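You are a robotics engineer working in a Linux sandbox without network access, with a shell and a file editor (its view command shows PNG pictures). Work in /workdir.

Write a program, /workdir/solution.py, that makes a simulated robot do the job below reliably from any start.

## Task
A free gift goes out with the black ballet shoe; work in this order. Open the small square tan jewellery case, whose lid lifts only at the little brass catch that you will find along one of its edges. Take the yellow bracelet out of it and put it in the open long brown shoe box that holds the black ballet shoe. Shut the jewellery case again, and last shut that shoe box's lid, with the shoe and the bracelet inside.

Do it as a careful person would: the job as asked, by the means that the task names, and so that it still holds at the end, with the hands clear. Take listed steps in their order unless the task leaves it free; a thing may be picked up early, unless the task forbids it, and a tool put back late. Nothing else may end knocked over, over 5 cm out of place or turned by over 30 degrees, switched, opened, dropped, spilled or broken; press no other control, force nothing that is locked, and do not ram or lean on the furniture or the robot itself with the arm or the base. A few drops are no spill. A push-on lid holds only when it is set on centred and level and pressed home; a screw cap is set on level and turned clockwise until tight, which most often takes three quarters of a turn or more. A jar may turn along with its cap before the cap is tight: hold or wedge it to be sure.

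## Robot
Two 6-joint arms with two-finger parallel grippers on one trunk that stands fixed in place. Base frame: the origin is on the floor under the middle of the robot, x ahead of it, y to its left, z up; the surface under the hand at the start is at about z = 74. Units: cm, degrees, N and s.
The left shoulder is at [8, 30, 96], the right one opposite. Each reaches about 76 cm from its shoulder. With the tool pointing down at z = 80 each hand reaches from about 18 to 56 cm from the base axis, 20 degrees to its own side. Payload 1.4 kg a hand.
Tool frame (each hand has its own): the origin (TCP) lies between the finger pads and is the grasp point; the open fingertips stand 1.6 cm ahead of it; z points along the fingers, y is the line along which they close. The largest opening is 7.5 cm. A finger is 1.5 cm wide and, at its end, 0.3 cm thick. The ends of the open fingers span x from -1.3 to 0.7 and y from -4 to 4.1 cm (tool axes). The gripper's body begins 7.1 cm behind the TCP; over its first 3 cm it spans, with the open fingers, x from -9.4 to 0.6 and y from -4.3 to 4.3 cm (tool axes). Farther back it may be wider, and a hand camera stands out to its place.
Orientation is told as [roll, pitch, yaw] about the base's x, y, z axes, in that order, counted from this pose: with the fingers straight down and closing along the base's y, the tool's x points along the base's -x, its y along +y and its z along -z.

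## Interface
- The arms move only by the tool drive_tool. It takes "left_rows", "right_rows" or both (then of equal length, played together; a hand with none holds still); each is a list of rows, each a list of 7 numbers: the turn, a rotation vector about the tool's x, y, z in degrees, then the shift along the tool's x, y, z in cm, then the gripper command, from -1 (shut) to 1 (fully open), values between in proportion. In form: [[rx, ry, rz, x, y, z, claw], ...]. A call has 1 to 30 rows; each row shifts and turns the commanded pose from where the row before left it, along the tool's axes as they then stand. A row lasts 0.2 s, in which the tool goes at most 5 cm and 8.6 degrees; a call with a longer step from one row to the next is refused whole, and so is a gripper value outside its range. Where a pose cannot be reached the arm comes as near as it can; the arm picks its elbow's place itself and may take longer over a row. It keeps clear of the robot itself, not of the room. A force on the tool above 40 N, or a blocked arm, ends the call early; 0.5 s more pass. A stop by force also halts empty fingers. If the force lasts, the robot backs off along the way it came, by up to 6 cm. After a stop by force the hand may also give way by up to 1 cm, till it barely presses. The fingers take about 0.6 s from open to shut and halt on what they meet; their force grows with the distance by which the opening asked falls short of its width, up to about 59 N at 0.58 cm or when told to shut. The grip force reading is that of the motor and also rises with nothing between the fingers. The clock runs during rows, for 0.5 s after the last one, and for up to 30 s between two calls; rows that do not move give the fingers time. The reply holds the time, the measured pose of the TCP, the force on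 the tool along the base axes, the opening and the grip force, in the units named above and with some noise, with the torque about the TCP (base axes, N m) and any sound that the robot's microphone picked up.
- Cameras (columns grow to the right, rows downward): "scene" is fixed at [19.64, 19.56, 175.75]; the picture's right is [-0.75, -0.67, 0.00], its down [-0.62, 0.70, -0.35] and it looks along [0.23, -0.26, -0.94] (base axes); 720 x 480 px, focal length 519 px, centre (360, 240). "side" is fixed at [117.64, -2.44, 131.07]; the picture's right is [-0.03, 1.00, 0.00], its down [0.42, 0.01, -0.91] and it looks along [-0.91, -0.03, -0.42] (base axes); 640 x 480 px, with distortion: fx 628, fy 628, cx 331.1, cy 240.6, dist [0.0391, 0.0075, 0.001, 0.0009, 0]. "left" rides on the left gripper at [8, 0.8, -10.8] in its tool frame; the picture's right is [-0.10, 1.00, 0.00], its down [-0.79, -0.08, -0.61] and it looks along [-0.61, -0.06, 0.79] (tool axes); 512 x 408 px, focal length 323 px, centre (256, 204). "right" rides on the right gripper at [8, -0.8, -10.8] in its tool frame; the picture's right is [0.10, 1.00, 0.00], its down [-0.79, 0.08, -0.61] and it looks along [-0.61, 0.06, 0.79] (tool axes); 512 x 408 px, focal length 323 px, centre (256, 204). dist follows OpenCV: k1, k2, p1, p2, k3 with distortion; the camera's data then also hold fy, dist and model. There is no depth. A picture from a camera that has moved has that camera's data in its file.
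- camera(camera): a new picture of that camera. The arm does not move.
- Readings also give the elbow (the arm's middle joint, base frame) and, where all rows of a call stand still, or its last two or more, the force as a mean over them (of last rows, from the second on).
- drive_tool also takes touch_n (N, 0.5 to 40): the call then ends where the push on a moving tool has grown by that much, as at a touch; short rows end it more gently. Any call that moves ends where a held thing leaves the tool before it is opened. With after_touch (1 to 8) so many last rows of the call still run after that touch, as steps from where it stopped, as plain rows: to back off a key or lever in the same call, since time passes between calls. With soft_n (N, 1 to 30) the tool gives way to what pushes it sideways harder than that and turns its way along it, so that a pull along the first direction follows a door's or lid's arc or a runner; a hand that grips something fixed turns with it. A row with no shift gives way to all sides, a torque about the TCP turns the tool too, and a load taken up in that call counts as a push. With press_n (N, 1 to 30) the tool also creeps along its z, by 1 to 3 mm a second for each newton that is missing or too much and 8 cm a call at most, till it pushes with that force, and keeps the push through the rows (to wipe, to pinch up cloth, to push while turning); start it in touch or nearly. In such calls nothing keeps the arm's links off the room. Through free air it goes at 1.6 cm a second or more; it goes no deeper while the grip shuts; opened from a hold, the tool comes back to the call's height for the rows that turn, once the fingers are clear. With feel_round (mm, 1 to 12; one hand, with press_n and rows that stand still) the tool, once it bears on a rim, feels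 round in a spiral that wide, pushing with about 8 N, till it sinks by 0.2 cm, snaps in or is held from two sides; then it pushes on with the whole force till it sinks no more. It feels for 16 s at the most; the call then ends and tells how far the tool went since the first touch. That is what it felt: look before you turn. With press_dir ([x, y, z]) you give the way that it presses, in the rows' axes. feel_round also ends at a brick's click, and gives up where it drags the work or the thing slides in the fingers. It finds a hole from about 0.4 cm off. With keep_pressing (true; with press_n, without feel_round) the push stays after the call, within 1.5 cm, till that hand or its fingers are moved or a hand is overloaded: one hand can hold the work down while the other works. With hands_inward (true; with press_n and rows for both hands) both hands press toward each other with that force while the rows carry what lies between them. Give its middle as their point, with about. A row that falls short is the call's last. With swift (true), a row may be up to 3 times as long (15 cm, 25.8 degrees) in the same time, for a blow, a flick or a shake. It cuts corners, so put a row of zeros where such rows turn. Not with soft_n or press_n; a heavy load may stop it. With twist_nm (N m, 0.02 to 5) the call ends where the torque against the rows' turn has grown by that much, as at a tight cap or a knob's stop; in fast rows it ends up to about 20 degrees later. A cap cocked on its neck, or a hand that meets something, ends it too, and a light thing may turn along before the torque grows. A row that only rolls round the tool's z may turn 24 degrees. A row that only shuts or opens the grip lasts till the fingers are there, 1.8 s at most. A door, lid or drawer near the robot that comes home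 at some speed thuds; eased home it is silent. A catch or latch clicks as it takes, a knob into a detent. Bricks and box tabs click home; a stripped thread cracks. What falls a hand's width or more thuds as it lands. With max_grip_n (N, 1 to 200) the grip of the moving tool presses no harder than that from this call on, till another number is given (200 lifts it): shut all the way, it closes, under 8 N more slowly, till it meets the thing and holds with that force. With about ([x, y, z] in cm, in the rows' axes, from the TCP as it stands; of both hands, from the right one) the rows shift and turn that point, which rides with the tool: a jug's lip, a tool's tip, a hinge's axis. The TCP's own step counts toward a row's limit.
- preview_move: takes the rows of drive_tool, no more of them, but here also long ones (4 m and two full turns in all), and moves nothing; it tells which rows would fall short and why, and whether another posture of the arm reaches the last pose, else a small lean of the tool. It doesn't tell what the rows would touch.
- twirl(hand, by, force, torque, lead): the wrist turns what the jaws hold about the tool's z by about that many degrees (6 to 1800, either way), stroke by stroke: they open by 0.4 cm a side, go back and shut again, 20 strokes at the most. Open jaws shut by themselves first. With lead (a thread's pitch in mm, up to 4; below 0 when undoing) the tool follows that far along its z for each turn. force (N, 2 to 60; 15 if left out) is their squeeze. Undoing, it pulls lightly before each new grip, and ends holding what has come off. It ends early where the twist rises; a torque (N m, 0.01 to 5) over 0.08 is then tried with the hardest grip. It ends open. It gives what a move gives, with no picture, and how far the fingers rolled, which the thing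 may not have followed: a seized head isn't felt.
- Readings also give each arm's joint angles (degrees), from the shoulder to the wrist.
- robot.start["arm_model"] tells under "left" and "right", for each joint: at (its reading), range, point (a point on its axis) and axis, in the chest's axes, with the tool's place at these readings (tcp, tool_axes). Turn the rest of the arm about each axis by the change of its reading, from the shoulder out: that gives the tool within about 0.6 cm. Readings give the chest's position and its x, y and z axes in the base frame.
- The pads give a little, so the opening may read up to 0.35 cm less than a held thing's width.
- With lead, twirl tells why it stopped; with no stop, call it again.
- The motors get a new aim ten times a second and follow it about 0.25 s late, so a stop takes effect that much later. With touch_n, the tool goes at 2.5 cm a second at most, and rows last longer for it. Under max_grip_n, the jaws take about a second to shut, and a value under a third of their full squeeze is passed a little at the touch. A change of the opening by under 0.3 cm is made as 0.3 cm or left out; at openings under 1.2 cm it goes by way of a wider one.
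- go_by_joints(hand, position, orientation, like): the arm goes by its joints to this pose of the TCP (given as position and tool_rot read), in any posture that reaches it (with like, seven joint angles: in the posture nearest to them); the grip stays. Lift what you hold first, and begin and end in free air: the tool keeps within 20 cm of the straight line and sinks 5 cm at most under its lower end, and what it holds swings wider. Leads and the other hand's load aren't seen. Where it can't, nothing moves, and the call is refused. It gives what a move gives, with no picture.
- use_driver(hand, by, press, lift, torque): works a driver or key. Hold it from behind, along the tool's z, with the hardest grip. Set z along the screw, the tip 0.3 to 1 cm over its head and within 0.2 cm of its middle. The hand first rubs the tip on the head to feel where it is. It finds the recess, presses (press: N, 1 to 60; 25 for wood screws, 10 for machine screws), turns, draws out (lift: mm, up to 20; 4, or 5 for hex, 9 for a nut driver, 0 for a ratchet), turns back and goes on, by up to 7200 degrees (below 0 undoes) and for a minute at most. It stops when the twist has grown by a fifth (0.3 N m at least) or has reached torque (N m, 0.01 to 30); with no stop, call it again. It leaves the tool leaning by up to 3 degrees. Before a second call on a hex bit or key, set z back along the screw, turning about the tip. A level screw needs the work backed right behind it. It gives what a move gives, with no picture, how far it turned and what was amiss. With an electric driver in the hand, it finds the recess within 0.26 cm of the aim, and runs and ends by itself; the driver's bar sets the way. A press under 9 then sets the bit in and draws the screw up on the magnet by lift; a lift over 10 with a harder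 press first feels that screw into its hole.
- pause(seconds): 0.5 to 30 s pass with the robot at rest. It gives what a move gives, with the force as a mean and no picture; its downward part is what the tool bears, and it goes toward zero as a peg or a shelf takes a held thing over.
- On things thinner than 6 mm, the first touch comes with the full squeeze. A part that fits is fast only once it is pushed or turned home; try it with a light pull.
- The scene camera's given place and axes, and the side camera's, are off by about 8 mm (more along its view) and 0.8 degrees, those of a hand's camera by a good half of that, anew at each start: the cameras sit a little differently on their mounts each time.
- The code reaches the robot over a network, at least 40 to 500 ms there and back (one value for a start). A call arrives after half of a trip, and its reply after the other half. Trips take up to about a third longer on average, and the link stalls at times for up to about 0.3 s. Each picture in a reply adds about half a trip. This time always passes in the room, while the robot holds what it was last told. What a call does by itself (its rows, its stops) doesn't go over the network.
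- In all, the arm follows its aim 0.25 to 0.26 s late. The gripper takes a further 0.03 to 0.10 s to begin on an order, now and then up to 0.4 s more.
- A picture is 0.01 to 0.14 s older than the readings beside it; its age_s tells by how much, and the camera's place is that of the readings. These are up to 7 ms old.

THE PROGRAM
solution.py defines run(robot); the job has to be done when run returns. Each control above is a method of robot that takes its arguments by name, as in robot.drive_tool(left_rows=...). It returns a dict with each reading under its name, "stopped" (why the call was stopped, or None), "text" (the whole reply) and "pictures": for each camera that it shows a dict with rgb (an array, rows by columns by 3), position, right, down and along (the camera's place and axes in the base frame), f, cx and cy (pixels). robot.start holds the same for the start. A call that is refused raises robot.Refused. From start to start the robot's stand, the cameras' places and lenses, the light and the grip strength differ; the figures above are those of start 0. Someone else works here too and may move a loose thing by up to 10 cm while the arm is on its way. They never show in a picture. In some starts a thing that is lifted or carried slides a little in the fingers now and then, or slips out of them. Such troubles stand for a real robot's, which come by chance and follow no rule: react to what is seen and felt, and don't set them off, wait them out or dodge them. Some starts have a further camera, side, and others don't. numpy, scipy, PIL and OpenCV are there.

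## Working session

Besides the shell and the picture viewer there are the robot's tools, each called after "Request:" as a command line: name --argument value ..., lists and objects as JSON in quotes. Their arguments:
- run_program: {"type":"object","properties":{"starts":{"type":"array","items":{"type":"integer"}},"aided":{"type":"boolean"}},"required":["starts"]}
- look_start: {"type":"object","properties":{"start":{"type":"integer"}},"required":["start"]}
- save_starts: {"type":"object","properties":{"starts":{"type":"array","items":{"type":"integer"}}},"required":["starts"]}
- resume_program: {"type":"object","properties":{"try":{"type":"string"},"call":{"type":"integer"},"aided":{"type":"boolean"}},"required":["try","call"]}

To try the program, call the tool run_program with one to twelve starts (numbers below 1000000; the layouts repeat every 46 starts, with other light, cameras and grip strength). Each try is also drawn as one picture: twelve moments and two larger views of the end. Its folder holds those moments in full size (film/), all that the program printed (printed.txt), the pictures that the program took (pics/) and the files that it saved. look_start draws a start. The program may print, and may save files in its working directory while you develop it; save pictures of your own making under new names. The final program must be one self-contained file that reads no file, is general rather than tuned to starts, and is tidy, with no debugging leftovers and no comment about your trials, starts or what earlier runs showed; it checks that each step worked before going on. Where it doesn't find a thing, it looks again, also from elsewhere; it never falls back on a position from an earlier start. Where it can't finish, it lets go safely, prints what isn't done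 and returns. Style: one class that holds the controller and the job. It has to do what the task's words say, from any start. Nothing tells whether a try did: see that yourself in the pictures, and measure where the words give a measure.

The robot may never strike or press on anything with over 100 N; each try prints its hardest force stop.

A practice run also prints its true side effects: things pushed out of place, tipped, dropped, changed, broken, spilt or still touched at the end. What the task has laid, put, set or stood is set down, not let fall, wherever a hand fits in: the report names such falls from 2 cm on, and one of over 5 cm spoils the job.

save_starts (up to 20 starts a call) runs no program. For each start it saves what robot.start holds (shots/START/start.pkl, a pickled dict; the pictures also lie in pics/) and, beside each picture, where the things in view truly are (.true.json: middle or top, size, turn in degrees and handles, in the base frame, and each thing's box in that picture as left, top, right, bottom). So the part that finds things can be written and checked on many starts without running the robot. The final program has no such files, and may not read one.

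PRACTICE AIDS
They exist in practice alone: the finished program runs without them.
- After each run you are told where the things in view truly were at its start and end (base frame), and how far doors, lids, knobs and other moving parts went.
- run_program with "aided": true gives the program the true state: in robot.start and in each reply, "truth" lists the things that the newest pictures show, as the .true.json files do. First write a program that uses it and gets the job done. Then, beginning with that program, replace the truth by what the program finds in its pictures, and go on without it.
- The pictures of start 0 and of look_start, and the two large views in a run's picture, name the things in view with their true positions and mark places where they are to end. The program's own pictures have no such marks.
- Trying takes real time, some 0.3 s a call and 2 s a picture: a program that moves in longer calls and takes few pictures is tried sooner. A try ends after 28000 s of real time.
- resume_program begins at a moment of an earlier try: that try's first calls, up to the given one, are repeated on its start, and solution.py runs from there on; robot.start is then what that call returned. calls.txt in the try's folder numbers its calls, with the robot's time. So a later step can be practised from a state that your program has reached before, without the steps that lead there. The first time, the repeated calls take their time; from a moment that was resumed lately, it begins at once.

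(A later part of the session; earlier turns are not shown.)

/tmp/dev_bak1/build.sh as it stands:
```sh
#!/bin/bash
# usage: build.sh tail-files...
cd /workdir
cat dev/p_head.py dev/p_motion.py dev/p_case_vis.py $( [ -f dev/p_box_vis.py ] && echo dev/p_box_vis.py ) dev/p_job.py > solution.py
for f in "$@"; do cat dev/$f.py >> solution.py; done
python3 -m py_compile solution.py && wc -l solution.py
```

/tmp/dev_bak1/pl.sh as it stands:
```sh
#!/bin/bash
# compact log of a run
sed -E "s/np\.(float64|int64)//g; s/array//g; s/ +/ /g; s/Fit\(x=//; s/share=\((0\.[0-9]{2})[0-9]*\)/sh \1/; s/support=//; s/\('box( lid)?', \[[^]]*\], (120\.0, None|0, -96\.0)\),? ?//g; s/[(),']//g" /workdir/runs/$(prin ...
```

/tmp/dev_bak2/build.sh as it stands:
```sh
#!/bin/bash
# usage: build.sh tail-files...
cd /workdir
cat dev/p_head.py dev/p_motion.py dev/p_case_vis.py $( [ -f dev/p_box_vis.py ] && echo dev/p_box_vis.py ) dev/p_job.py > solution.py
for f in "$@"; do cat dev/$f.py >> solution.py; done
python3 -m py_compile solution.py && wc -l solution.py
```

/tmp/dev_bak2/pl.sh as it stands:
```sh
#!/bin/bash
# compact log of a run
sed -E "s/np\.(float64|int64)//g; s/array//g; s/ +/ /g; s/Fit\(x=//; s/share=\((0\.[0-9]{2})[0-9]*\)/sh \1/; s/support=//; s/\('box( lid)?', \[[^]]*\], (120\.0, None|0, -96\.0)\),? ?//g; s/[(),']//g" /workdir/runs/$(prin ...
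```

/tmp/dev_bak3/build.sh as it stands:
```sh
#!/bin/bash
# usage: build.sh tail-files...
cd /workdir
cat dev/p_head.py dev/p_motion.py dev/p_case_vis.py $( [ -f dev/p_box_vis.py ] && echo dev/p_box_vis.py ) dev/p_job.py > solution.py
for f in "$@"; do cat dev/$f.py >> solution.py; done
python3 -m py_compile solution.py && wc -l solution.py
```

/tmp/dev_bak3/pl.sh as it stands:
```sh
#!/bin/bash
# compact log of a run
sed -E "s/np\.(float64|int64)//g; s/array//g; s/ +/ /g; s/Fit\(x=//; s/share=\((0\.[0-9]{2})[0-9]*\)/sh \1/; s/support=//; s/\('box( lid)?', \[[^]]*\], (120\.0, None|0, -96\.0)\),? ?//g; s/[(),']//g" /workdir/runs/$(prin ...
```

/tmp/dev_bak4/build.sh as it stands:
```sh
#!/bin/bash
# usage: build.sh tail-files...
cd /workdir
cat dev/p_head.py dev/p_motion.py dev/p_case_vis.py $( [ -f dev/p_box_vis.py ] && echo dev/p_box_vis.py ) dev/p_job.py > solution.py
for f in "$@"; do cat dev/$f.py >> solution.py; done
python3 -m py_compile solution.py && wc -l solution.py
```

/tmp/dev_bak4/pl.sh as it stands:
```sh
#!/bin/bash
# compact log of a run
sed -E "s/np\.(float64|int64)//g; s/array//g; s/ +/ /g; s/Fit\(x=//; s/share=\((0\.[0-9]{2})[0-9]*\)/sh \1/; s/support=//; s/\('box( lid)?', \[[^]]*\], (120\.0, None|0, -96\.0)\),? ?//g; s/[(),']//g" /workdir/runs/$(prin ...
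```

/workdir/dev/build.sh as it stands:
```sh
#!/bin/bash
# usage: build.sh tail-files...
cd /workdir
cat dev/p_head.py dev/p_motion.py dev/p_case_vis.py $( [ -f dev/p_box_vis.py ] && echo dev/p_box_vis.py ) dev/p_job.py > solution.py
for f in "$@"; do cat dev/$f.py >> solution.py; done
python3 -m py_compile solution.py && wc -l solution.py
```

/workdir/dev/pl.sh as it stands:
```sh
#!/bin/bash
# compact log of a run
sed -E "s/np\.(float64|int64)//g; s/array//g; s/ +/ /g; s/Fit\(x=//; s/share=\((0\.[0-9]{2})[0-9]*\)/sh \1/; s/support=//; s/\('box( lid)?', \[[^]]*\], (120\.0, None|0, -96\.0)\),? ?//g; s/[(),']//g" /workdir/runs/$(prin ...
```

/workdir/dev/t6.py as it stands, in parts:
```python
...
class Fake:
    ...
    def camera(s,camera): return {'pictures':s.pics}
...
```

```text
truly, parts that move: jewelry case lid turns from 0 (shut) to 100 (open) degrees: -0 at the start, -0 to 98.2 on the way, -0 at the end; long shoe box lid turns from 0 (shut) to 150 (open) degrees: 120 at the start, -0 to 120.1 on the way, -0 at the end; narrow shoe box lid turns from 0 (shut) to 150 (open) degrees: -0 at the start, -0 to -0 on the way, -0 at the end; small carton lid turns from 0 (shut) to 150 (open) degrees: -0 at the start, -0 to -0 on the way, -0 at the end; UV shoe sanitizer start key slides from 0 (shut) to 5 (open) mm: -0 at the start, -0 to -0 on the way, -0 at the end; UV shoe sanitizer lid turns from 0 (shut) to 105 (open) degrees: -0 at the start, -0 to -0 on the way, -0 at the end; worn shoe box lid turns from 0 (shut) to 150 (open) degrees: -0 at the start, -0 to -0 on the way, -0 at the end
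Done: the bracelet is in the shoe box, and both lids are shut.

start 134: the program ran to its end; ended at 220 s after 113 calls; force stops 0; side effects: none; picture: runs/023_start134/film.png
truly, at the start (base frame, cm): jewelry case lid middle [53.0, -20.1, 78.0], turned to -0.0 degrees (shut 0.0, open 100.0); long shoe box top [46.9, 16.2, 74.3], turned -96.0 degrees; long shoe box lid middle [46.0, 6.4, 90.6], turned to 120.0 degrees (shut 0.0, open 150.0); slide sandal middle [49.9, 30.4, 87.5], turned -91.0 degrees; narrow shoe box lid middle [52.3, 30.6, 84.2], turned to -0.0 degrees (shut 0.0, open 150.0); narrow shoe box middle [52.3, 29.9, 79.1], turned -93.0 degrees; long shoe box middle [46.1, 16.3, 79.1], turned -96.0 degrees; ballet shoe middle [46.9, 15.9, 77.4], turned -90.0 degrees; jewelry case middle [53.0, -20.0, 75.4], turned 0.0 degrees; sneaker middle [54.3, 44.9, 92.8], turned -87.0 degrees; small carton lid middle [55.8, 48.2, 86.8], turned to -0.0 degrees (shut 0.0, open 150.0); small carton middle [55.8, 49.0, 80.3], turned -89.0 degrees; UV shoe sanitizer start key middle [69.4, -47.0, 79.6], slid to -0.0 (shut 0.0, open 0.5); jewelled sandal middle [79.2, 7.5, 86.7], turned -96.0 degrees
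truly, at the end (base frame, cm): jewelry case lid middle [52.9, -20.5, 78.0], turned to -0.0 degrees (shut 0.0, open 100.0); long shoe box lid middle [47.0, 16.9, 84.3], turned to -0.0 degrees (shut 0.0, open 150.0); jewelry case middle [52.9, -20.4, 75.4], turned 1.0 degrees; slide sandal middle [49.9, 30.4, 87.5], turned -91.0 degrees; long shoe box middle [46.1, 16.3, 79.1], turned -96.0 degrees; ballet shoe middle [46.9, 15.9, 77.4], turned -90.0 degrees; narrow shoe box lid middle [52.3, 30.6, 84.2], turned to -0.0 degrees (shut 0.0, open 150.0); narrow shoe box middle [52.3, 29.9, 79.1], turned -93.0 degrees; wash dish middle [85.0, -22.0, 76.3], turned -90.0 degrees; sneaker middle [54.3, 44.9, 92.8], turned -87.0 degrees; UV shoe sanitizer middle [88.2, -41.0, 81.7], turned -90.0 degrees; worn shoe box lid middle [78.0, 5.2, 84.2], turned to -0.0 degrees (shut 0.0, open 150.0); small carton lid middle [55.8, 48.2, 86.8], turned to -0.0 degrees (shut 0.0, open 150.0); jewelled sandal middle [79.2, 7.5, 86.7], turned -96.0 degrees; UV shoe sanitizer lid middle [91.8, -41.0, 90.4], turned to -0.0 degrees (shut 0.0, open 105.0)
truly, parts that move: jewelry case lid turns from 0 (shut) to 100 (open) degrees: -0 at the start, -0 to 98 on the way, -0 at the end; long shoe box lid turns from 0 (shut) to 150 (open) degrees: 120 at the start, -0 to 120.1 on the way, -0 at the end; narrow shoe box lid turns from 0 (shut) to 150 (open) degrees: -0 at the start, -0 to -0 on the way, -0 at the end; small carton lid turns from 0 (shut) to 150 (open) degrees: -0 at the start, -0 to -0 on the way, -0 at the end; UV shoe sanitizer start key slides from 0 (shut) to 5 (open) mm: -0 at the start, -0 to -0 on the way, -0 at the end; worn shoe box lid turns from 0 (shut) to 150 (open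) degrees: -0 at the start, -0 to -0 on the way, -0 at the end; UV shoe sanitizer lid turns from 0 (shut) to 105 (open) degrees: -0 at the start, -0 to -0 on the way, -0 at the end; tall shoe box lid turns from 0 (shut) to 150 (open) degrees: -0 at the start, -0 to -0 on the way, -0 at the end
Done: the bracelet is in the shoe box, and both lids are shut.

start 135: the program ran to its end; ended at 195 s after 112 calls; force stops 0; side effects: none; picture: runs/023_start135/film.png
truly, at the start (base frame, cm): jewelry case lid middle [53.0, -20.1, 78.0], turned to -0.0 degrees (shut 0.0, open 100.0); long shoe box top [46.9, 16.2, 74.3], turned -96.0 degrees; long shoe box lid middle [46.0, 6.4, 90.6], turned to 120.0 degrees (shut 0.0, open 150.0); slide sandal middle [49.9, 30.4, 87.5], turned -91.0 degrees; narrow shoe box lid middle [52.3, 30.6, 84.2], turned to -0.0 degrees (shut 0.0, open 150.0); narrow shoe box middle [52.3, 29.9, 79.1], turned -93.0 degrees; long shoe box middle [46.1, 16.3, 79.1], turned -96.0 degrees; ballet shoe middle [46.9, 15.9, 77.4], turned -90.0 degrees; sneaker middle [54.3, 44.9, 92.8], turned -87.0 degrees; jewelry case middle [53.0, -20.0, 75.4], turned 0.0 degrees; small carton lid middle [55.8, 48.2, 86.8], turned to -0.0 degrees (shut 0.0, open 150.0); small carton middle [55.8, 49.0, 80.3], turned -89.0 degrees; UV shoe sanitizer start key middle [69.4, -47.0, 79.6], slid to -0.0 (shut 0.0, open 0.5); jewelled sandal middle [79.2, 7.5, 86.7], turned -96.0 degrees
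truly, at the end (base frame, cm): jewelry case lid middle [52.9, -20.4, 78.0], turned to -0.0 degrees (shut 0.0, open 100.0); long shoe box lid middle [47.0, 16.9, 84.3], turned to -0.0 degrees (shut 0.0, open 150.0); jewelry case middle [52.9, -20.3, 75.4], turned 1.0 degrees; slide sandal middle [49.9, 30.4, 87.5], turned -91.0 degrees; long shoe box middle [46.1, 16.3, 79.1], turned -96.0 degrees; ballet shoe middle [46.9, 16.0, 77.4], turned -90.0 degrees; narrow shoe box lid middle [52.3, 30.6, 84.2], turned to -0.0 degrees (shut 0.0, open 150.0); UV shoe sanitizer start key middle [69.4, -47.0, 79.6], slid to -0.0 (shut 0.0, open 0.5); narrow shoe box middle [52.3, 29.9, 79.1], turned -93.0 degrees; sneaker middle [54.3, 44.9, 92.8], turned -87.0 degrees; UV shoe sanitizer middle [88.2, -41.0, 81.7], turned -90.0 degrees; worn shoe box lid middle [78.0, 5.2, 84.2], turned to -0.0 degrees (shut 0.0, open 150.0); small carton lid middle [55.8, 48.2, 86.8], turned to -0.0 degrees (shut 0.0, open 150.0); jewelled sandal middle [79.2, 7.5, 86.7], turned -96.0 degrees; UV shoe sanitizer lid middle [91.8, -41.0, 90.4], turned to -0.0 degrees (shut 0.0, open 105.0)
truly, parts that move: jewelry case lid turns from 0 (shut) to 100 (open) degrees: -0 at the start, -0 to 99.7 on the way, -0 at the end; long shoe box lid turns from 0 (shut) to 150 (open) degrees: 120 at the start, -0 to 120.1 on the way, -0 at the end; narrow shoe box lid turns from 0 (shut) to 150 (open) degrees: -0 at the start, -0 to -0 on the way, -0 at the end; small carton lid turns from 0 (shut) to 150 (open) degrees: -0 at the start, -0 to -0 on the way, -0 at the end; UV shoe sanitizer start key slides from 0 (shut) to 5 (open) mm: -0 at the start, -0 to -0 on the way, -0 at the end; worn shoe box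 lid turns from 0 (shut) to 150 (open) degrees: -0 at the start, -0 to -0 on the way, -0 at the end; UV shoe sanitizer lid turns from 0 (shut) to 105 (open) degrees: -0 at the start, -0 to -0 on the way, -0 at the end
Done: the bracelet is in the shoe box, and both lids are shut.

start 136: the program ran to its end; ended at 212 s after 106 calls; force stops 0; side effects: none; picture: runs/023_start136/film.png
truly, at the start (base frame, cm): jewelry case lid middle [53.0, -20.1, 78.0], turned to -0.0 degrees (shut 0.0, open 100.0); long shoe box top [46.9, 16.2, 74.3], turned -96.0 degrees; long shoe box lid middle [46.0, 6.4, 90.6], turned to 120.0 degrees (shut 0.0, open 150.0); slide sandal middle [49.9, 30.4, 87.5], turned -91.0 degrees; narrow shoe box lid middle [52.3, 30.6, 84.2], turned to -0.0 degrees (shut 0.0, open 150.0); narrow shoe box middle [52.3, 29.9, 79.1], turned -93.0 degrees; long shoe box middle [46.1, 16.3, 79.1], turned -96.0 degrees; ballet shoe middle [46.9, 15.9, 77.4], turned -90.0 degrees; jewelry case middle [53.0, -20.0, 75.4], turned 0.0 degrees; sneaker middle [54.3, 44.9, 92.8], turned -87.0 degrees; small carton lid middle [55.8, 48.2, 86.8], turned to -0.0 degrees (shut 0.0, open 150.0); small carton middle [55.8, 49.0, 80.3], turned -89.0 degrees; UV shoe sanitizer start key middle [69.4, -47.0, 79.6], slid to -0.0 (shut 0.0, open 0.5); jewelled sandal middle [79.2, 7.5, 86.7], turned -96.0 degrees
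truly, at the end (base frame, cm): jewelry case lid middle [53.1, -20.1, 78.0], turned to -0.0 degrees (shut 0.0, open 100.0); long shoe box lid middle [47.0, 16.9, 84.3], turned to -0.0 degrees (shut 0.0, open 150.0); jewelry case middle [53.1, -20.0, 75.4], turned 1.0 degrees; slide sandal middle [49.9, 30.4, 87.5], turned -91.0 degrees; long shoe box middle [46.1, 16.2, 79.1], turned -96.0 degrees; ballet shoe middle [46.9, 15.9, 77.4], turned -90.0 degrees; narrow shoe box lid middle [52.3, 30.6, 84.2], turned to -0.0 degrees (shut 0.0, open 150.0); narrow shoe box middle [52.3, 29.9, 79.1], turned -93.0 degrees; wash dish middle [85.0, -22.0, 76.3], turned -90.0 degrees; sneaker middle [54.3, 44.9, 92.8], turned -87.0 degrees; UV shoe sanitizer middle [88.2, -41.0, 81.7], turned -90.0 degrees; worn shoe box lid middle [78.0, 5.2, 84.2], turned to -0.0 degrees (shut 0.0, open 150.0); jewelled sandal middle [79.2, 7.5, 86.7], turned -96.0 degrees; small carton lid middle [55.8, 48.2, 86.8], turned to -0.0 degrees (shut 0.0, open 150.0); UV shoe sanitizer lid middle [91.8, -41.0, 90.4], turned to -0.0 degrees (shut 0.0, open 105.0)
truly, parts that move: jewelry case lid turns from 0 (shut) to 100 (open) degrees: -0 at the start, -0 to 90.7 on the way, -0 at the end; long shoe box lid turns from 0 (shut) to 150 (open) degrees: 120 at the start, -0 to 120.4 on the way, -0 at the end; narrow shoe box lid turns from 0 (shut) to 150 (open) degrees: -0 at the start, -0 to -0 on the way, -0 at the end; small carton lid turns from 0 (shut) to 150 (open) degrees: -0 at the start, -0 to -0 on the way, -0 at the end; UV shoe sanitizer start key slides from 0 (shut) to 5 (open) mm: -0 at the start, -0 to -0 on the way, -0 at the end; worn shoe box lid turns from 0 (shut) to 150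 (open) degrees: -0 at the start, -0 to -0 on the way, -0 at the end; UV shoe sanitizer lid turns from 0 (shut) to 105 (open) degrees: -0 at the start, -0 to -0 on the way, -0 at the end; tall shoe box lid turns from 0 (shut) to 150 (open) degrees: -0 at the start, -0 to -0 on the way, -0 at the end
Done: the bracelet is in the shoe box, and both lids are shut.

start 137: the program ran to its end; ended at 211 s after 108 calls; force stops 0; side effects: none; picture: runs/023_start137/film.png
truly, at the start (base frame, cm): jewelry case lid middle [53.0, -20.1, 78.0], turned to -0.0 degrees (shut 0.0, open 100.0); long shoe box top [46.9, 16.2, 74.3], turned -96.0 degrees; long shoe box lid middle [46.0, 6.4, 90.6], turned to 120.0 degrees (shut 0.0, open 150.0); slide sandal middle [49.9, 30.4, 87.5], turned -91.0 degrees; narrow shoe box lid middle [52.3, 30.6, 84.2], turned to -0.0 degrees (shut 0.0, open 150.0); narrow shoe box middle [52.3, 29.9, 79.1], turned -93.0 degrees; long shoe box middle [46.1, 16.3, 79.1], turned -96.0 degrees; ballet shoe middle [46.9, 15.9, 77.4], turned -90.0 degrees; jewelry case middle [53.0, -20.0, 75.4], turned 0.0 degrees; sneaker middle [54.3, 44.9, 92.8], turned -87.0 degrees; small carton lid middle [55.8, 48.2, 86.8], turned to -0.0 degrees (shut 0.0, open 150.0); small carton middle [55.8, 49.0, 80.3], turned -89.0 degrees; ballet shoe middle [62.0, 57.6, 90.9], turned -88.0 degrees; UV shoe sanitizer start key middle [69.4, -47.0, 79.6], slid to -0.0 (shut 0.0, open 0.5); jewelled sandal middle [79.2, 7.5, 86.7], turned -96.0 degrees
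truly, at the end (base frame, cm): jewelry case lid middle [52.8, -19.9, 78.0], turned to -0.0 degrees (shut 0.0, open 100.0); long shoe box top [46.9, 16.2, 74.3], turned -96.0 degrees; long shoe box lid middle [47.0, 16.9, 84.3], turned to -0.0 degrees (shut 0.0, open 150.0); jewelry case middle [52.8, -19.8, 75.4], turned 1.0 degrees; slide sandal middle [49.9, 30.4, 87.5], turned -91.0 degrees; long shoe box middle [46.1, 16.3, 79.1], turned -96.0 degrees; UV shoe sanitizer start key middle [69.4, -47.0, 79.6], slid to -0.0 (shut 0.0, open 0.5); ballet shoe middle [46.9, 15.9, 77.4], turned -90.0 degrees; narrow shoe box lid middle [52.3, 30.6, 84.2], turned to -0.0 degrees (shut 0.0, open 150.0); narrow shoe box middle [52.3, 29.9, 79.1], turned -93.0 degrees; wash dish middle [85.0, -22.0, 76.3], turned -90.0 degrees; sneaker middle [54.3, 44.9, 92.8], turned -87.0 degrees; UV shoe sanitizer middle [88.2, -41.0, 81.7], turned -90.0 degrees; worn shoe box lid middle [78.0, 5.2, 84.2], turned to -0.0 degrees (shut 0.0, open 150.0); small carton lid middle [55.8, 48.2, 86.8], turned to -0.0 degrees (shut 0.0, open 150.0); jewelled sandal middle [79.2, 7.5, 86.7], turned -96.0 degrees
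truly, parts that move: jewelry case lid turns from 0 (shut) to 100 (open) degrees: -0 at the start, -0 to 93.1 on the way, -0 at the end; long shoe box lid turns from 0 (shut) to 150 (open) degrees: 120 at the start, -0 to 120.1 on the way, -0 at the end; narrow shoe box lid turns from 0 (shut) to 150 (open) degrees: -0 at the start, -0 to -0 on the way, -0 at the end; small carton lid turns from 0 (shut) to 150 (open) degrees: -0 at the start, -0 to -0 on the way, -0 at the end; UV shoe sanitizer start key slides from 0 (shut) to 5 (open) mm: -0 at the start, -0 to -0 on the way, -0 at the end; worn shoe box lid turns from 0 (shut) to 150 (open) degrees: -0 at the start, -0 to -0 on the way, -0 at the end; UV shoe sanitizer lid turns from 0 (shut) to 105 (open) degrees: -0 at the start, -0 to -0 on the way, -0 at the end
Done: the bracelet is in the shoe box, and both lids are shut.

start 138: the program ran to its end; ended at 230 s after 129 calls; force stops 0; side effects: jewel case was pushed out of place; picture: runs/023_start138/film.png
truly, at the start (base frame, cm): jewelry case lid middle [53.0, -25.1, 78.0], turned to -0.0 degrees (shut 0.0, open 100.0); long shoe box top [46.9, 11.2, 74.3], turned -96.0 degrees; long shoe box lid middle [46.0, 1.4, 90.6], turned to 120.0 degrees (shut 0.0, open 150.0); slide sandal middle [49.9, 25.4, 87.5], turned -91.0 degrees; jewelry case middle [53.0, -25.0, 75.4], turned 0.0 degrees; narrow shoe box lid middle [52.3, 25.6, 84.2], turned to -0.0 degrees (shut 0.0, open 150.0); narrow shoe box middle [52.3, 24.9, 79.1], turned -93.0 degrees; sneaker middle [54.3, 39.9, 92.8], turned -87.0 degrees; long shoe box middle [46.1, 11.3, 79.1], turned -96.0 degrees; ballet shoe middle [46.9, 10.9, 77.4], turned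 -90.0 degrees; small carton lid middle [55.8, 43.2, 86.8], turned to -0.0 degrees (shut 0.0, open 150.0); small carton middle [55.8, 44.0, 80.3], turned -89.0 degrees; UV shoe sanitizer start key middle [69.4, -52.0, 79.6], slid to -0.0 (shut 0.0, open 0.5)
truly, at the end (base frame, cm): jewelry case lid middle [53.0, -17.9, 78.0], turned to -0.0 degrees (shut 0.0, open 100.0); long shoe box lid middle [47.0, 11.9, 84.3], turned to -0.0 degrees (shut 0.0, open 150.0); jewelry case middle [53.0, -17.9, 75.4], turned 0.0 degrees; slide sandal middle [49.9, 25.4, 87.5], turned -91.0 degrees; long shoe box middle [46.1, 11.3, 79.1], turned -96.0 degrees; narrow shoe box lid middle [52.3, 25.6, 84.2], turned to -0.0 degrees (shut 0.0, open 150.0); ballet shoe middle [46.9, 11.0, 77.4], turned -90.0 degrees; narrow shoe box middle [52.3, 24.9, 79.1], turned -93.0 degrees; worn shoe box lid middle [78.0, 0.2, 84.2], turned to -0.0 degrees (shut 0.0, open 150.0); UV shoe sanitizer start key middle [69.4, -52.0, 79.6], slid to -0.0 (shut 0.0, open 0.5); jewelled sandal middle [79.2, 2.5, 86.7], turned -96.0 degrees; sneaker middle [54.3, 39.9, 92.8], turned -87.0 degrees; worn shoe box middle [78.8, 2.4, 79.1], turned -96.0 degrees; small carton lid middle [55.8, 43.2, 86.8], turned to -0.0 degrees (shut 0.0, open 150.0); UV shoe sanitizer middle [88.2, -46.0, 81.7], turned -90.0 degrees
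truly, parts that move: jewelry case lid turns from 0 (shut) to 100 (open) degrees: -0 at the start, -0 to 100 on the way, -0 at the end; long shoe box lid turns from 0 (shut) to 150 (open) degrees: 120 at the start, -0 to 120.1 on the way, -0 at the end; narrow shoe box lid turns from 0 (shut) to 150 (open) degrees: -0 at the start, -0 to -0 on the way, -0 at the end; small carton lid turns from 0 (shut) to 150 (open) degrees: -0 at the start, -0 to -0 on the way, -0 at the end; UV shoe sanitizer start key slides from 0 (shut) to 5 (open) mm: -0 at the start, -0 to -0 on the way, -0 at the end; worn shoe box lid turns from 0 (shut) to 150 (open) degrees: -0 at the start, -0 to -0 on the way, -0 at the end; UV shoe sanitizer lid turns from 0 (shut) to 105 (open) degrees: -0 at the start, -0 to -0 on the way, -0 at the end
Trouble: the jewellery case isn't wide open
Done: the bracelet is in the shoe box, and both lids are shut.
```

View /workdir/runs/023_start138/film.png

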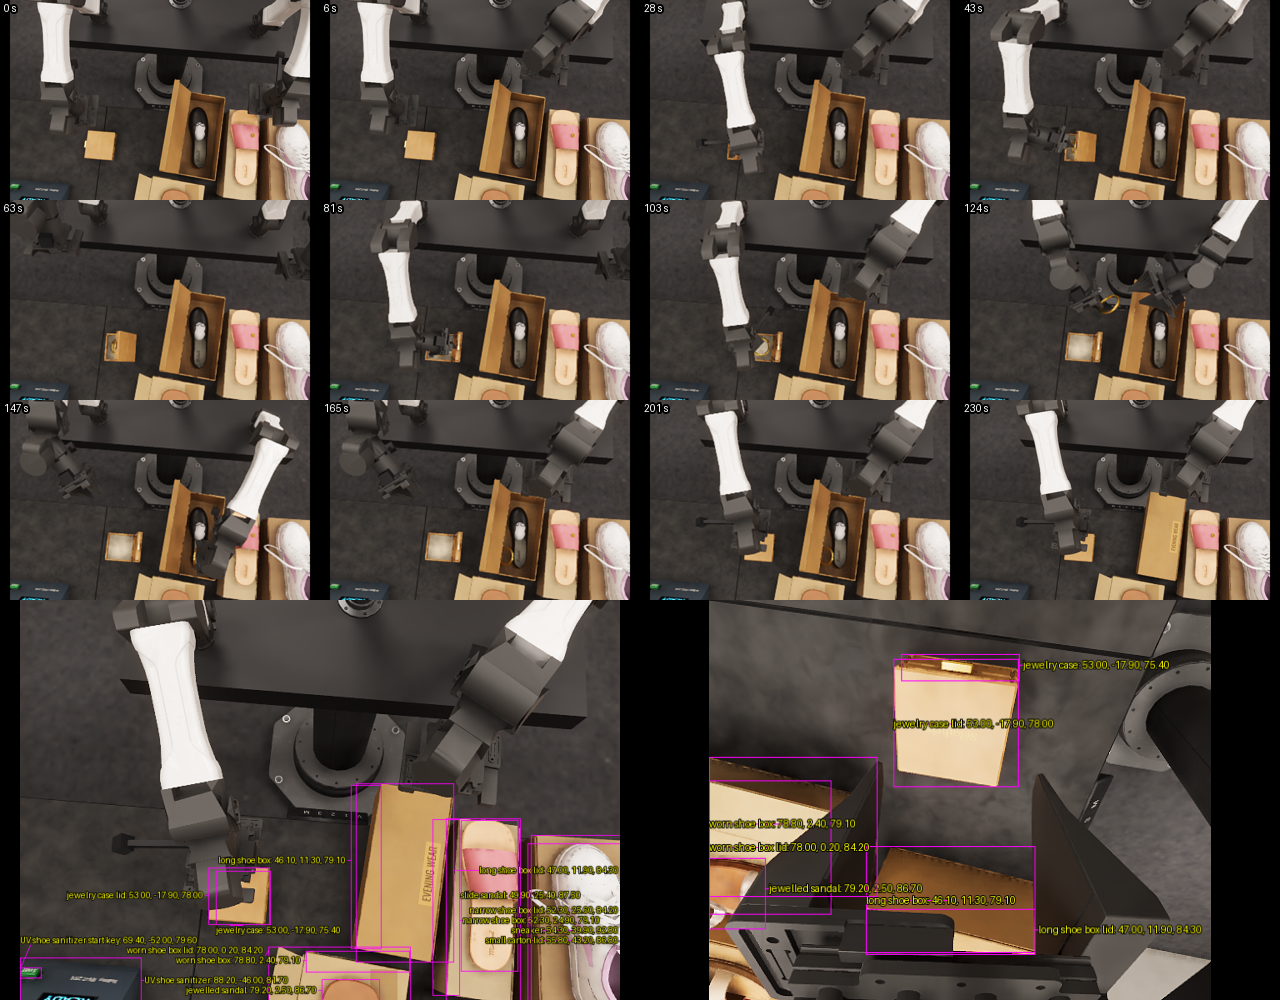

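```bash
cd /workdir; cp solution.py /tmp/final_v2.py; ls runs/023_start138/pics | grep png | tr '\n' ' '; head -50 runs/023_start138/calls.txt | tr '\n' ';'; python3 - <<'E'
import cv2,glob,numpy as np
fs=sorted(glob.glob('/workdir/runs/023_start138/pics/*_right.png'))[1:9]
ims=[]
for f in fs:
    im=cv2.imread(f); cv2.putText(im,f.split('/')[-1],(4,20),0,.7,(0,255,0),2); ims.append(im)
cv2.imwrite('/tmp/o.png',np.vstack([np.hstack(ims[i:i+4]) for i in (0,4)]))
E
dev/build.sh p_dev
```

```text
000_left.png 000_right.png 000_scene.png 000_side.png 001_scene.png 005_left.png 006_scene.png 008_right.png 012_right.png 014_right.png 026_right.png 035_right.png 036_scene.png 038_right.png 047_right.png 056_right.png 059_right.png 060_right.png 062_left.png 063_left.png 067_right.png 070_right.png 072_right.png 085_right.png 087_left.png 090_right.png 091_left.png 104_left.png 107_left.png 111_left.png 124_left.png 125_left.png 127_right.png 131_right.png 140_right.png 142_left.png 144_left.png 147_left.png 156_left.png 1 0.1 s camera;2 2.8 s drive_tool;3 5.2 s drive_tool;4 5.3 s camera;5 6.2 s camera;6 10.5 s drive_tool;7 10.6 s camera;8 13.2 s drive_tool;9 14.3 s drive_tool;10 14.4 s camera;11 15.5 s drive_tool;12 15.6 s camera;13 16.6 s drive_tool;14 17.4 s drive_tool;15 18.2 s drive_tool;16 19.0 s drive_tool;17 22.6 s drive_tool;18 27.7 s drive_tool;19 29.3 s drive_tool;20 30.5 s drive_tool;21 31.9 s drive_tool;22 32.0 s camera;23 35.2 s drive_tool;24 38.0 s drive_tool;25 39.1 s drive_tool;26 43.3 s drive_tool;27 44.5 s drive_tool;28 47.6 s drive_tool;29 47.7 s camera;30 48.8 s camera;31 50.2 s drive_tool;32 50.4 s camera;33 52.5 s drive_tool;34 53.5 s drive_tool;35 56.3 s drive_tool;36 62.9 s drive_tool;37 69.2 s drive_tool;38 69.3 s camera;39 72.6 s drive_tool;40 75.6 s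 drive_tool;41 76.6 s drive_tool;42 81.0 s drive_tool;43 82.3 s drive_tool;44 85.3 s drive_tool;45 85.4 s camera;46 87.1 s drive_tool;47 87.2 s camera;48 88.2 s camera;49 90.8 s drive_tool;50 90.9 s camera;1357 solution.py
```

View /tmp/o.png

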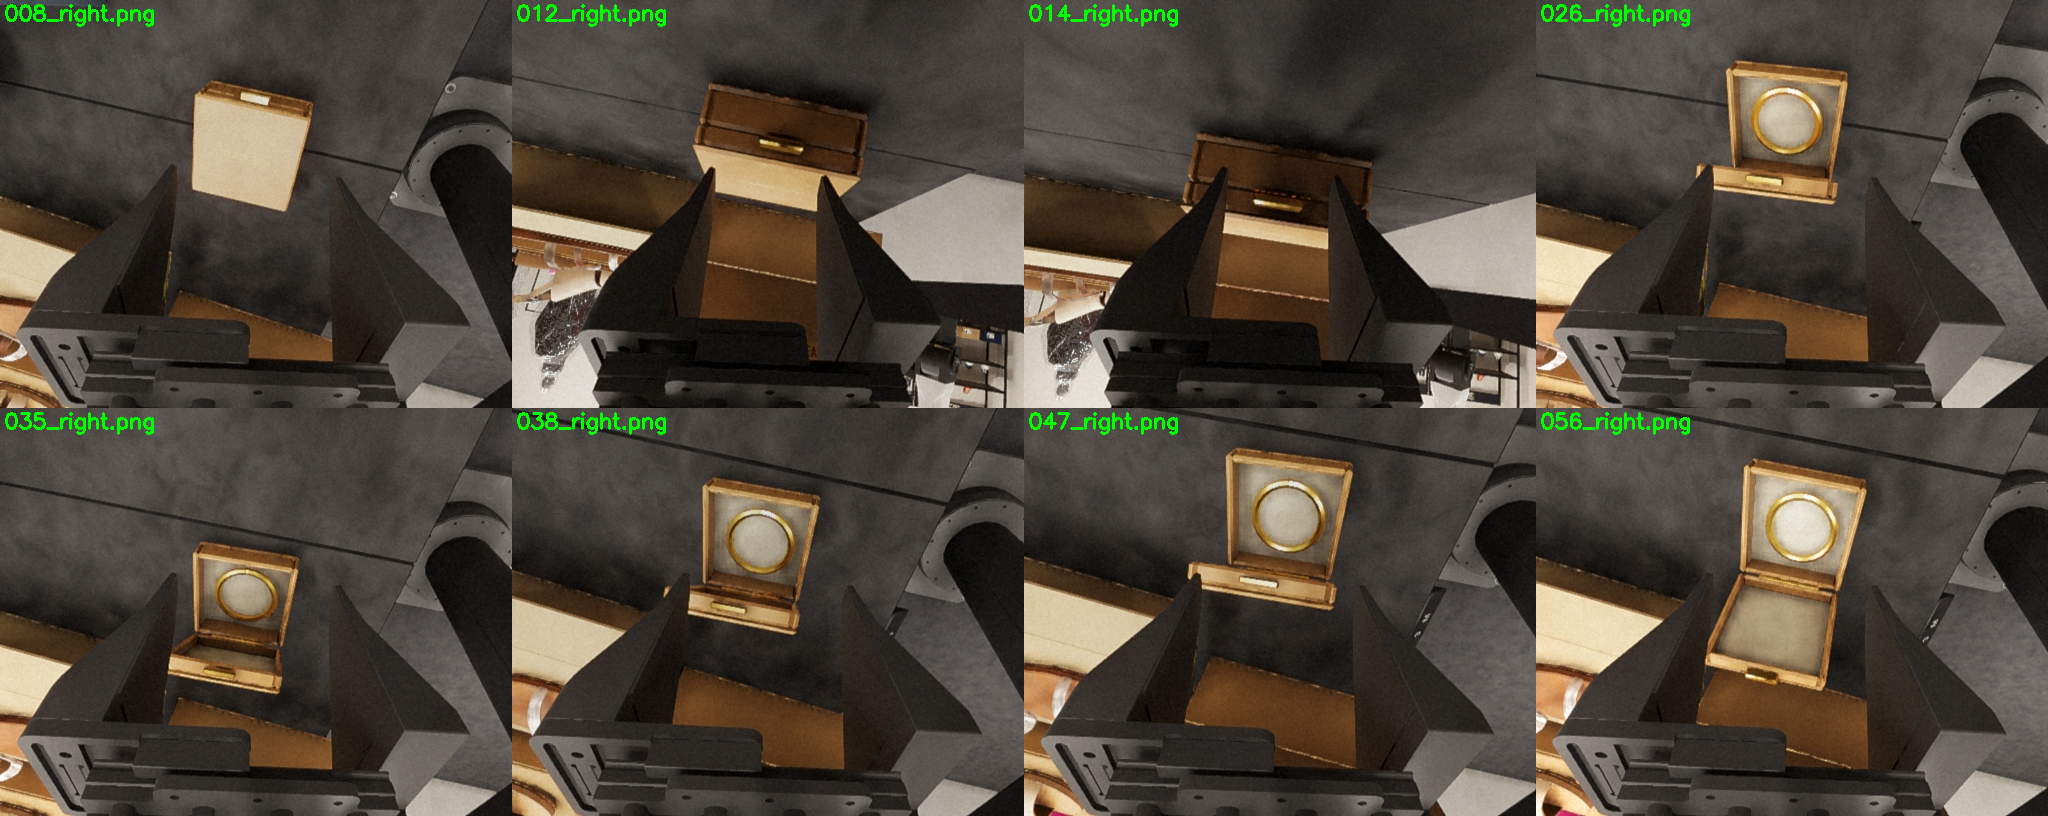

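Request:
run_program --starts '[138]' --aided true

```text
start 138: the program ran to its end; ended at 194 s after 118 calls; force stops 0; side effects: none; picture: runs/024_start138/film.png
truly, at the start (base frame, cm): jewelry case lid middle [53.0, -25.1, 78.0], turned to -0.0 degrees (shut 0.0, open 100.0); long shoe box top [46.9, 11.2, 74.3], turned -96.0 degrees; long shoe box lid middle [46.0, 1.4, 90.6], turned to 120.0 degrees (shut 0.0, open 150.0); slide sandal middle [49.9, 25.4, 87.5], turned -91.0 degrees; jewelry case middle [53.0, -25.0, 75.4], turned 0.0 degrees; narrow shoe box lid middle [52.3, 25.6, 84.2], turned to -0.0 degrees (shut 0.0, open 150.0); narrow shoe box middle [52.3, 24.9, 79.1], turned -93.0 degrees; sneaker middle [54.3, 39.9, 92.8], turned -87.0 degrees; long shoe box middle [46.1, 11.3, 79.1], turned -96.0 degrees; ballet shoe middle [46.9, 10.9, 77.4], turned -90.0 degrees; small carton lid middle [55.8, 43.2, 86.8], turned to -0.0 degrees (shut 0.0, open 150.0); small carton middle [55.8, 44.0, 80.3], turned -89.0 degrees; UV shoe sanitizer start key middle [69.4, -52.0, 79.6], slid to -0.0 (shut 0.0, open 0.5)
truly, at the end (base frame, cm): jewelry case lid middle [53.0, -24.6, 78.0], turned to -0.0 degrees (shut 0.0, open 100.0); long shoe box lid middle [47.0, 11.9, 84.3], turned to -0.0 degrees (shut 0.0, open 150.0); jewelry case middle [53.0, -24.5, 75.4], turned 2.0 degrees; slide sandal middle [49.9, 25.4, 87.5], turned -91.0 degrees; long shoe box middle [46.1, 11.3, 79.1], turned -95.0 degrees; narrow shoe box lid middle [52.3, 25.6, 84.2], turned to -0.0 degrees (shut 0.0, open 150.0); UV shoe sanitizer start key middle [69.4, -52.0, 79.6], slid to -0.0 (shut 0.0, open 0.5); ballet shoe middle [46.9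, 10.9, 77.4], turned -90.0 degrees; narrow shoe box middle [52.3, 24.9, 79.1], turned -93.0 degrees; sneaker middle [54.3, 39.9, 92.8], turned -87.0 degrees; UV shoe sanitizer middle [88.2, -46.0, 81.7], turned -90.0 degrees; worn shoe box lid middle [78.0, 0.2, 84.2], turned to -0.0 degrees (shut 0.0, open 150.0); jewelled sandal middle [79.2, 2.5, 86.7], turned -96.0 degrees; small carton lid middle [55.8, 43.2, 86.8], turned to -0.0 degrees (shut 0.0, open 150.0); UV shoe sanitizer lid middle [91.8, -46.0, 90.4], turned to -0.0 degrees (shut 0.0, open 105.0); worn shoe box middle [78.8, 2.4, 79.1], turned -96.0 degrees
truly, parts that move: jewelry case lid turns from 0 (shut) to 100 (open) degrees: -0 at the start, -0 to 94.3 on the way, -0 at the end; long shoe box lid turns from 0 (shut) to 150 (open) degrees: 120 at the start, -0 to 120.1 on the way, -0 at the end; narrow shoe box lid turns from 0 (shut) to 150 (open) degrees: -0 at the start, -0 to -0 on the way, -0 at the end; small carton lid turns from 0 (shut) to 150 (open) degrees: -0 at the start, -0 to -0 on the way, -0 at the end; UV shoe sanitizer start key slides from 0 (shut) to 5 (open) mm: -0 at the start, -0 to -0 on the way, -0 at the end; worn shoe box lid turns from 0 (shut) to 150 (open) degrees: -0 at the start, -0 to -0 on the way, -0 at the end; UV shoe sanitizer lid turns from 0 (shut) to 105 (open) degrees: -0 at the start, -0 to -0 on the way, -0 at the end
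Done: the bracelet is in the shoe box, and both lids are shut.
```

```bash
cd /workdir; dev/pl.sh 24 138 | sed -n '/== lift_by_catch/,/== move_bracelet/p' | grep -v fit_case | cut -c1-200; ls runs/023_start138/film; cat > solution.py <<'E'
def run(robot):
    s = robot.start
    print({k: s[k] for k in s if k.startswith("right_")})
    for c in ("scene", "side", "right", "left"):
        r = robot.camera(camera=c)
        print(c, [(t["name"], t.get("centre"), t.get("now"), t.get("tilt"), t.get("yaw")) for t in r["truth"] if t["name"].startswith("jewelry")])
E
```

```text
== lift_by_catch
 -> choose 5 0 55
 #8 t13.6 r [ 52.6 -34. 85.1] err [-0.1 0. 0.2] 0.0 F [-1. 1. -0.] w 5.0 0.0 
 #9 arrive r x1 [ 52.92 -33.64 81.31] err [ 0.13 -0.12 -0.07] w 5.0
 VIEW 5 #10 right [case lid [53.0 -25.1 78.0] -0.0 None case [53.0 -25.0 75.4] 0 0.0 ]
 -> track_case True
 #12 arrive r x2 [ 52.86 -32.55 77.6 ] err [ 0.12 0.05 -0.26] w 5.0
 VIEW 6 #13 right [case lid [53.0 -25.1 78.0] -0.0 None bracelet [53.0 -25.0 74.9] 0 -90.0 case [53.0 -25.0 75.4] 0 0.0 ]
 -> track_case True
 #17 arrive r x4 [ 52.74 -31.37 77.38] err [-0.07 -0.02 -0.25] w 5.0
 #18 t23.7 r [ 52.8 -31.4 77.6] err [0. 0. 0.2] 0.1 F [ 5. -1. -1.] w 2.59 14.3 
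 #19 t28.7 r [ 53.1 -26. 86.8] err [ 0.1 -0.1 0.3] 0.3 F [-8. -3. -1.] w 2.55 14.0 
 #20 t30.3 r [ 53.1 -25.9 86.8] err [0. 0.1 0. ] 0.1 F [-6. -2. -0.] w 4.96 0.0 
 #21 t31.5 r [ 52.9 -30.7 86.6] err [ 0. 0.2 -0.2] 0.3 F [ 9. 2. -0.] w 4.96 0.0 
== check_case
 -> choose 10 0 0
 #22 t33.0 r [ 51. -29.6 91.8] err [ 0.2 0. -0.2] 0.6 F [10. 2. 2.] w 7.47 0.1 
 -> calibrate [ 0.73 -0.08 -0.67 -0.31 -0.09 0.17] sh 0.85 92.75
 VIEW 7 #23 right [case lid [52.9 -21.6 81.6] 53.5 None bracelet [53.0 -24.5 74.9] 0 -88.0 case [53.0 -24.5 75.4] 0 2.0 ]
 -> track_case True
== push_case_open
 -> choose 0 10
 #24 t36.1 r [ 51. -29.6 91.8] err [-0. -0. -0.] 0.1 F [ 3. 0. -1.] w 0.0 29.7 
 #25 t39.0 r [ 52.7 -32.2 87. ] err [-0.2 -0.1 0.1] 0.5 F [-4. 2. 0.] w 0.0 29.1 
 #26 t40.0 r [ 53.2 -29.1 82.9] err [ 0.2 -0.1 -0.2] 0.4 F [ 3. -1. 1.] w 0.0 29.4 
 #27 t44.2 r [ 53.1 -20.1 85.7] err [-0.1 0. 0.2] 0.5 F [ 8. -3. -2.] w 0.0 29.0 
 #28 t45.4 r [ 53.3 -25.2 89. ] err [0.2 0. 0.6] 1.2 F [-6. 3. -1.] w 0.0 29.3 
== check_case
 -> choose 10 0 0
 #29 t48.4 r [ 50.8 -30.1 91.5] err [-0.2 0.1 -0.5] 1.3 F [ 0. -1. -1.] w 7.44 0.2 
 -> calibrate [ 0.73 -0.07 -0.64 -0.29 -0.14 0.23] sh 0.81 87.75
 VIEW 8 #30 right [case lid [52.7 -17.9 81.8] 94.3 None bracelet [53.0 -24.5 74.9] 0 -88.0 case [53.0 -24.5 75.4] 0 2.0 ]
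 -> track_case True
== move_bracelet
00_0s.png
01_6s.png
02_28s.png
03_43s.png
04_63s.png
05_81s.png
06_103s.png
07_124s.png
08_147s.png
09_165s.png
10_201s.png
11_230s.png
```

Request:
resume_program --try "023_start138" --call 25 --aided true

```text
start 138: the program ran to its end; ended at 40 s after 4 calls; force stops 0; side effects: none; picture: runs/025_start138/film.png
truly, at the start (base frame, cm): jewelry case lid middle [53.0, -25.1, 78.0], turned to -0.0 degrees (shut 0.0, open 100.0); long shoe box top [46.9, 11.2, 74.3], turned -96.0 degrees; long shoe box lid middle [46.0, 1.4, 90.6], turned to 120.0 degrees (shut 0.0, open 150.0); slide sandal middle [49.9, 25.4, 87.5], turned -91.0 degrees; jewelry case middle [53.0, -25.0, 75.4], turned 0.0 degrees; narrow shoe box lid middle [52.3, 25.6, 84.2], turned to -0.0 degrees (shut 0.0, open 150.0); narrow shoe box middle [52.3, 24.9, 79.1], turned -93.0 degrees; sneaker middle [54.3, 39.9, 92.8], turned -87.0 degrees; long shoe box middle [46.1, 11.3, 79.1], turned -96.0 degrees; ballet shoe middle [46.9, 10.9, 77.4], turned -90.0 degrees; small carton lid middle [55.8, 43.2, 86.8], turned to -0.0 degrees (shut 0.0, open 150.0); small carton middle [55.8, 44.0, 80.3], turned -89.0 degrees; UV shoe sanitizer start key middle [69.4, -52.0, 79.6], slid to -0.0 (shut 0.0, open 0.5)
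truly, at the end (base frame, cm): jewelry case lid middle [53.0, -21.7, 81.6], turned to 53.3 degrees (shut 0.0, open 100.0); bracelet middle [53.1, -24.6, 74.9], turned -87.0 degrees; long shoe box top [46.9, 11.2, 74.3], turned -96.0 degrees; long shoe box lid middle [46.0, 1.4, 90.6], turned to 120.0 degrees (shut 0.0, open 150.0); jewelry case middle [53.1, -24.6, 75.4], turned 3.0 degrees; UV shoe sanitizer start key middle [69.4, -52.0, 79.6], slid to -0.0 (shut 0.0, open 0.5); slide sandal middle [49.9, 25.4, 87.5], turned -91.0 degrees; long shoe box middle [46.1, 11.3, 79.1], turned -96.0 degrees; ballet shoe middle [46.9, 10.9, 77.4], turned -90.0 degrees; narrow shoe box lid middle [52.3, 25.6, 84.2], turned to -0.0 degrees (shut 0.0, open 150.0); narrow shoe box middle [52.3, 24.9, 79.1], turned -93.0 degrees; UV shoe sanitizer middle [88.2, -46.0, 81.7], turned -90.0 degrees; worn shoe box lid middle [78.0, 0.2, 84.2], turned to -0.0 degrees (shut 0.0, open 150.0); sneaker middle [54.3, 39.9, 92.8], turned -87.0 degrees; jewelled sandal middle [79.2, 2.5, 86.7], turned -96.0 degrees; worn shoe box middle [78.8, 2.4, 79.1], turned -96.0 degrees
truly, parts that move: jewelry case lid turns from 0 (shut) to 100 (open) degrees: -0 at the start, -0 to 53.3 on the way, 53.3 at the end; long shoe box lid turns from 0 (shut) to 150 (open) degrees: 120 at the start, 120 to 120 on the way, 120 at the end; narrow shoe box lid turns from 0 (shut) to 150 (open) degrees: -0 at the start, -0 to -0 on the way, -0 at the end; small carton lid turns from 0 (shut) to 150 (open) degrees: -0 at the start, -0 to -0 on the way, -0 at the end; UV shoe sanitizer start key slides from 0 (shut) to 5 (open) mm: -0 at the start, -0 to -0 on the way, -0 at the end; worn shoe box lid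 turns from 0 (shut) to 150 (open) degrees: -0 at the start, -0 to -0 on the way, -0 at the end
{'right_position': [53.3, -28.97, 83.02], 'right_tool_rot': [3.1, -54.7, 77.2], 'right_ft_force': [0.2, -0.7, 1.9], 'right_wrist_torque': [-0.08, 0.01, 0.02], 'right_gripper_width': 0.0, 'right_grasp_force': 31.2, 'right_joint angles': [-12.2, 54.2, 0.0, 67.8, 62.5, 35.4, -93.3], 'right_elbow': [28.89, -35.01, 111.51]}
scene [('jewelry case lid', [53.0, -21.7, 81.6], 53.3, None, None), ('jewelry case', [53.1, -24.6, 75.4], None, 0, 3.0)]
side [('jewelry case lid', [53.0, -21.7, 81.6], 53.3, None, None), ('jewelry case', [53.1, -24.6, 75.4], None, 0, 3.0)]
right [('jewelry case lid', [53.0, -21.7, 81.6], 53.3, None, None), ('jewelry case', [53.1, -24.6, 75.4], None, 0, 3.0)]
left [('jewelry case lid', [53.0, -21.7, 81.6], 53.3, None, None), ('jewelry case', [53.1, -24.6, 75.4], None, 0, 3.0)]
```

Request:
resume_program --try "023_start138" --call 26 --aided true

```text
start 138: the program ran to its end; ended at 44 s after 4 calls; force stops 0; side effects: jewel case was pushed out of place; jewel case lid is still touched; picture: runs/026_start138/film.png
truly, at the start (base frame, cm): jewelry case lid middle [53.0, -25.1, 78.0], turned to -0.0 degrees (shut 0.0, open 100.0); long shoe box top [46.9, 11.2, 74.3], turned -96.0 degrees; long shoe box lid middle [46.0, 1.4, 90.6], turned to 120.0 degrees (shut 0.0, open 150.0); slide sandal middle [49.9, 25.4, 87.5], turned -91.0 degrees; jewelry case middle [53.0, -25.0, 75.4], turned 0.0 degrees; narrow shoe box lid middle [52.3, 25.6, 84.2], turned to -0.0 degrees (shut 0.0, open 150.0); narrow shoe box middle [52.3, 24.9, 79.1], turned -93.0 degrees; sneaker middle [54.3, 39.9, 92.8], turned -87.0 degrees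; long shoe box middle [46.1, 11.3, 79.1], turned -96.0 degrees; ballet shoe middle [46.9, 10.9, 77.4], turned -90.0 degrees; small carton lid middle [55.8, 43.2, 86.8], turned to -0.0 degrees (shut 0.0, open 150.0); small carton middle [55.8, 44.0, 80.3], turned -89.0 degrees; UV shoe sanitizer start key middle [69.4, -52.0, 79.6], slid to -0.0 (shut 0.0, open 0.5)
truly, at the end (base frame, cm): jewelry case lid middle [53.0, -14.9, 81.7], turned to 58.4 degrees (shut 0.0, open 100.0); bracelet middle [53.0, -18.1, 74.9], turned -84.0 degrees; long shoe box top [46.9, 11.2, 74.3], turned -96.0 degrees; long shoe box lid middle [46.0, 1.4, 90.6], turned to 120.0 degrees (shut 0.0, open 150.0); jewelry case middle [53.2, -18.3, 75.4], turned 2.0 degrees; slide sandal middle [49.9, 25.4, 87.5], turned -91.0 degrees; long shoe box middle [46.1, 11.3, 79.1], turned -96.0 degrees; ballet shoe middle [46.9, 10.9, 77.4], turned -90.0 degrees; worn shoe box lid middle [78.0, 0.2, 84.2], turned to -0.0 degrees (shut 0.0, open 150.0); narrow shoe box lid middle [52.3, 25.6, 84.2], turned to -0.0 degrees (shut 0.0, open 150.0); jewelled sandal middle [79.2, 2.5, 86.7], turned -96.0 degrees; worn shoe box middle [78.8, 2.4, 79.1], turned -96.0 degrees; narrow shoe box middle [52.3, 24.9, 79.1], turned -93.0 degrees; UV shoe sanitizer start key middle [69.4, -52.0, 79.6], slid to -0.0 (shut 0.0, open 0.5); sneaker middle [54.3, 39.9, 92.8], turned -87.0 degrees; UV shoe sanitizer middle [88.2, -46.0, 81.7], turned -90.0 degrees
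truly, parts that move: jewelry case lid turns from 0 (shut) to 100 (open) degrees: -0 at the start, -0 to 58.4 on the way, 58.4 at the end; long shoe box lid turns from 0 (shut) to 150 (open) degrees: 120 at the start, 120 to 120 on the way, 120 at the end; narrow shoe box lid turns from 0 (shut) to 150 (open) degrees: -0 at the start, -0 to -0 on the way, -0 at the end; small carton lid turns from 0 (shut) to 150 (open) degrees: -0 at the start, -0 to -0 on the way, -0 at the end; UV shoe sanitizer start key slides from 0 (shut) to 5 (open) mm: -0 at the start, -0 to -0 on the way, -0 at the end; worn shoe box lid turns from 0 (shut) to 150 (open) degrees: -0 at the start, -0 to -0 on the way, -0 at the end
{'right_position': [53.35, -19.95, 85.74], 'right_tool_rot': [3.1, -55.4, 76.3], 'right_ft_force': [5.8, -2.4, -0.1], 'right_wrist_torque': [0.04, -0.03, 0.03], 'right_gripper_width': 0.0, 'right_grasp_force': 31.2, 'right_joint angles': [-1.3, 44.2, 0.0, 80.2, 43.3, 35.5, -72.9], 'right_elbow': [26.39, -30.51, 114.91]}
scene [('jewelry case lid', [53.0, -14.9, 81.7], 58.4, None, None), ('jewelry case', [53.2, -18.3, 75.4], None, 0, 2.0)]
side [('jewelry case lid', [53.0, -14.9, 81.7], 58.4, None, None), ('jewelry case', [53.2, -18.3, 75.4], None, 0, 2.0)]
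right [('jewelry case lid', [53.0, -14.9, 81.7], 58.4, None, None), ('jewelry case', [53.2, -18.3, 75.4], None, 0, 2.0)]
left [('jewelry case lid', [53.0, -14.9, 81.7], 58.4, None, None), ('jewelry case', [53.2, -18.3, 75.4], None, 0, 2.0)]
```

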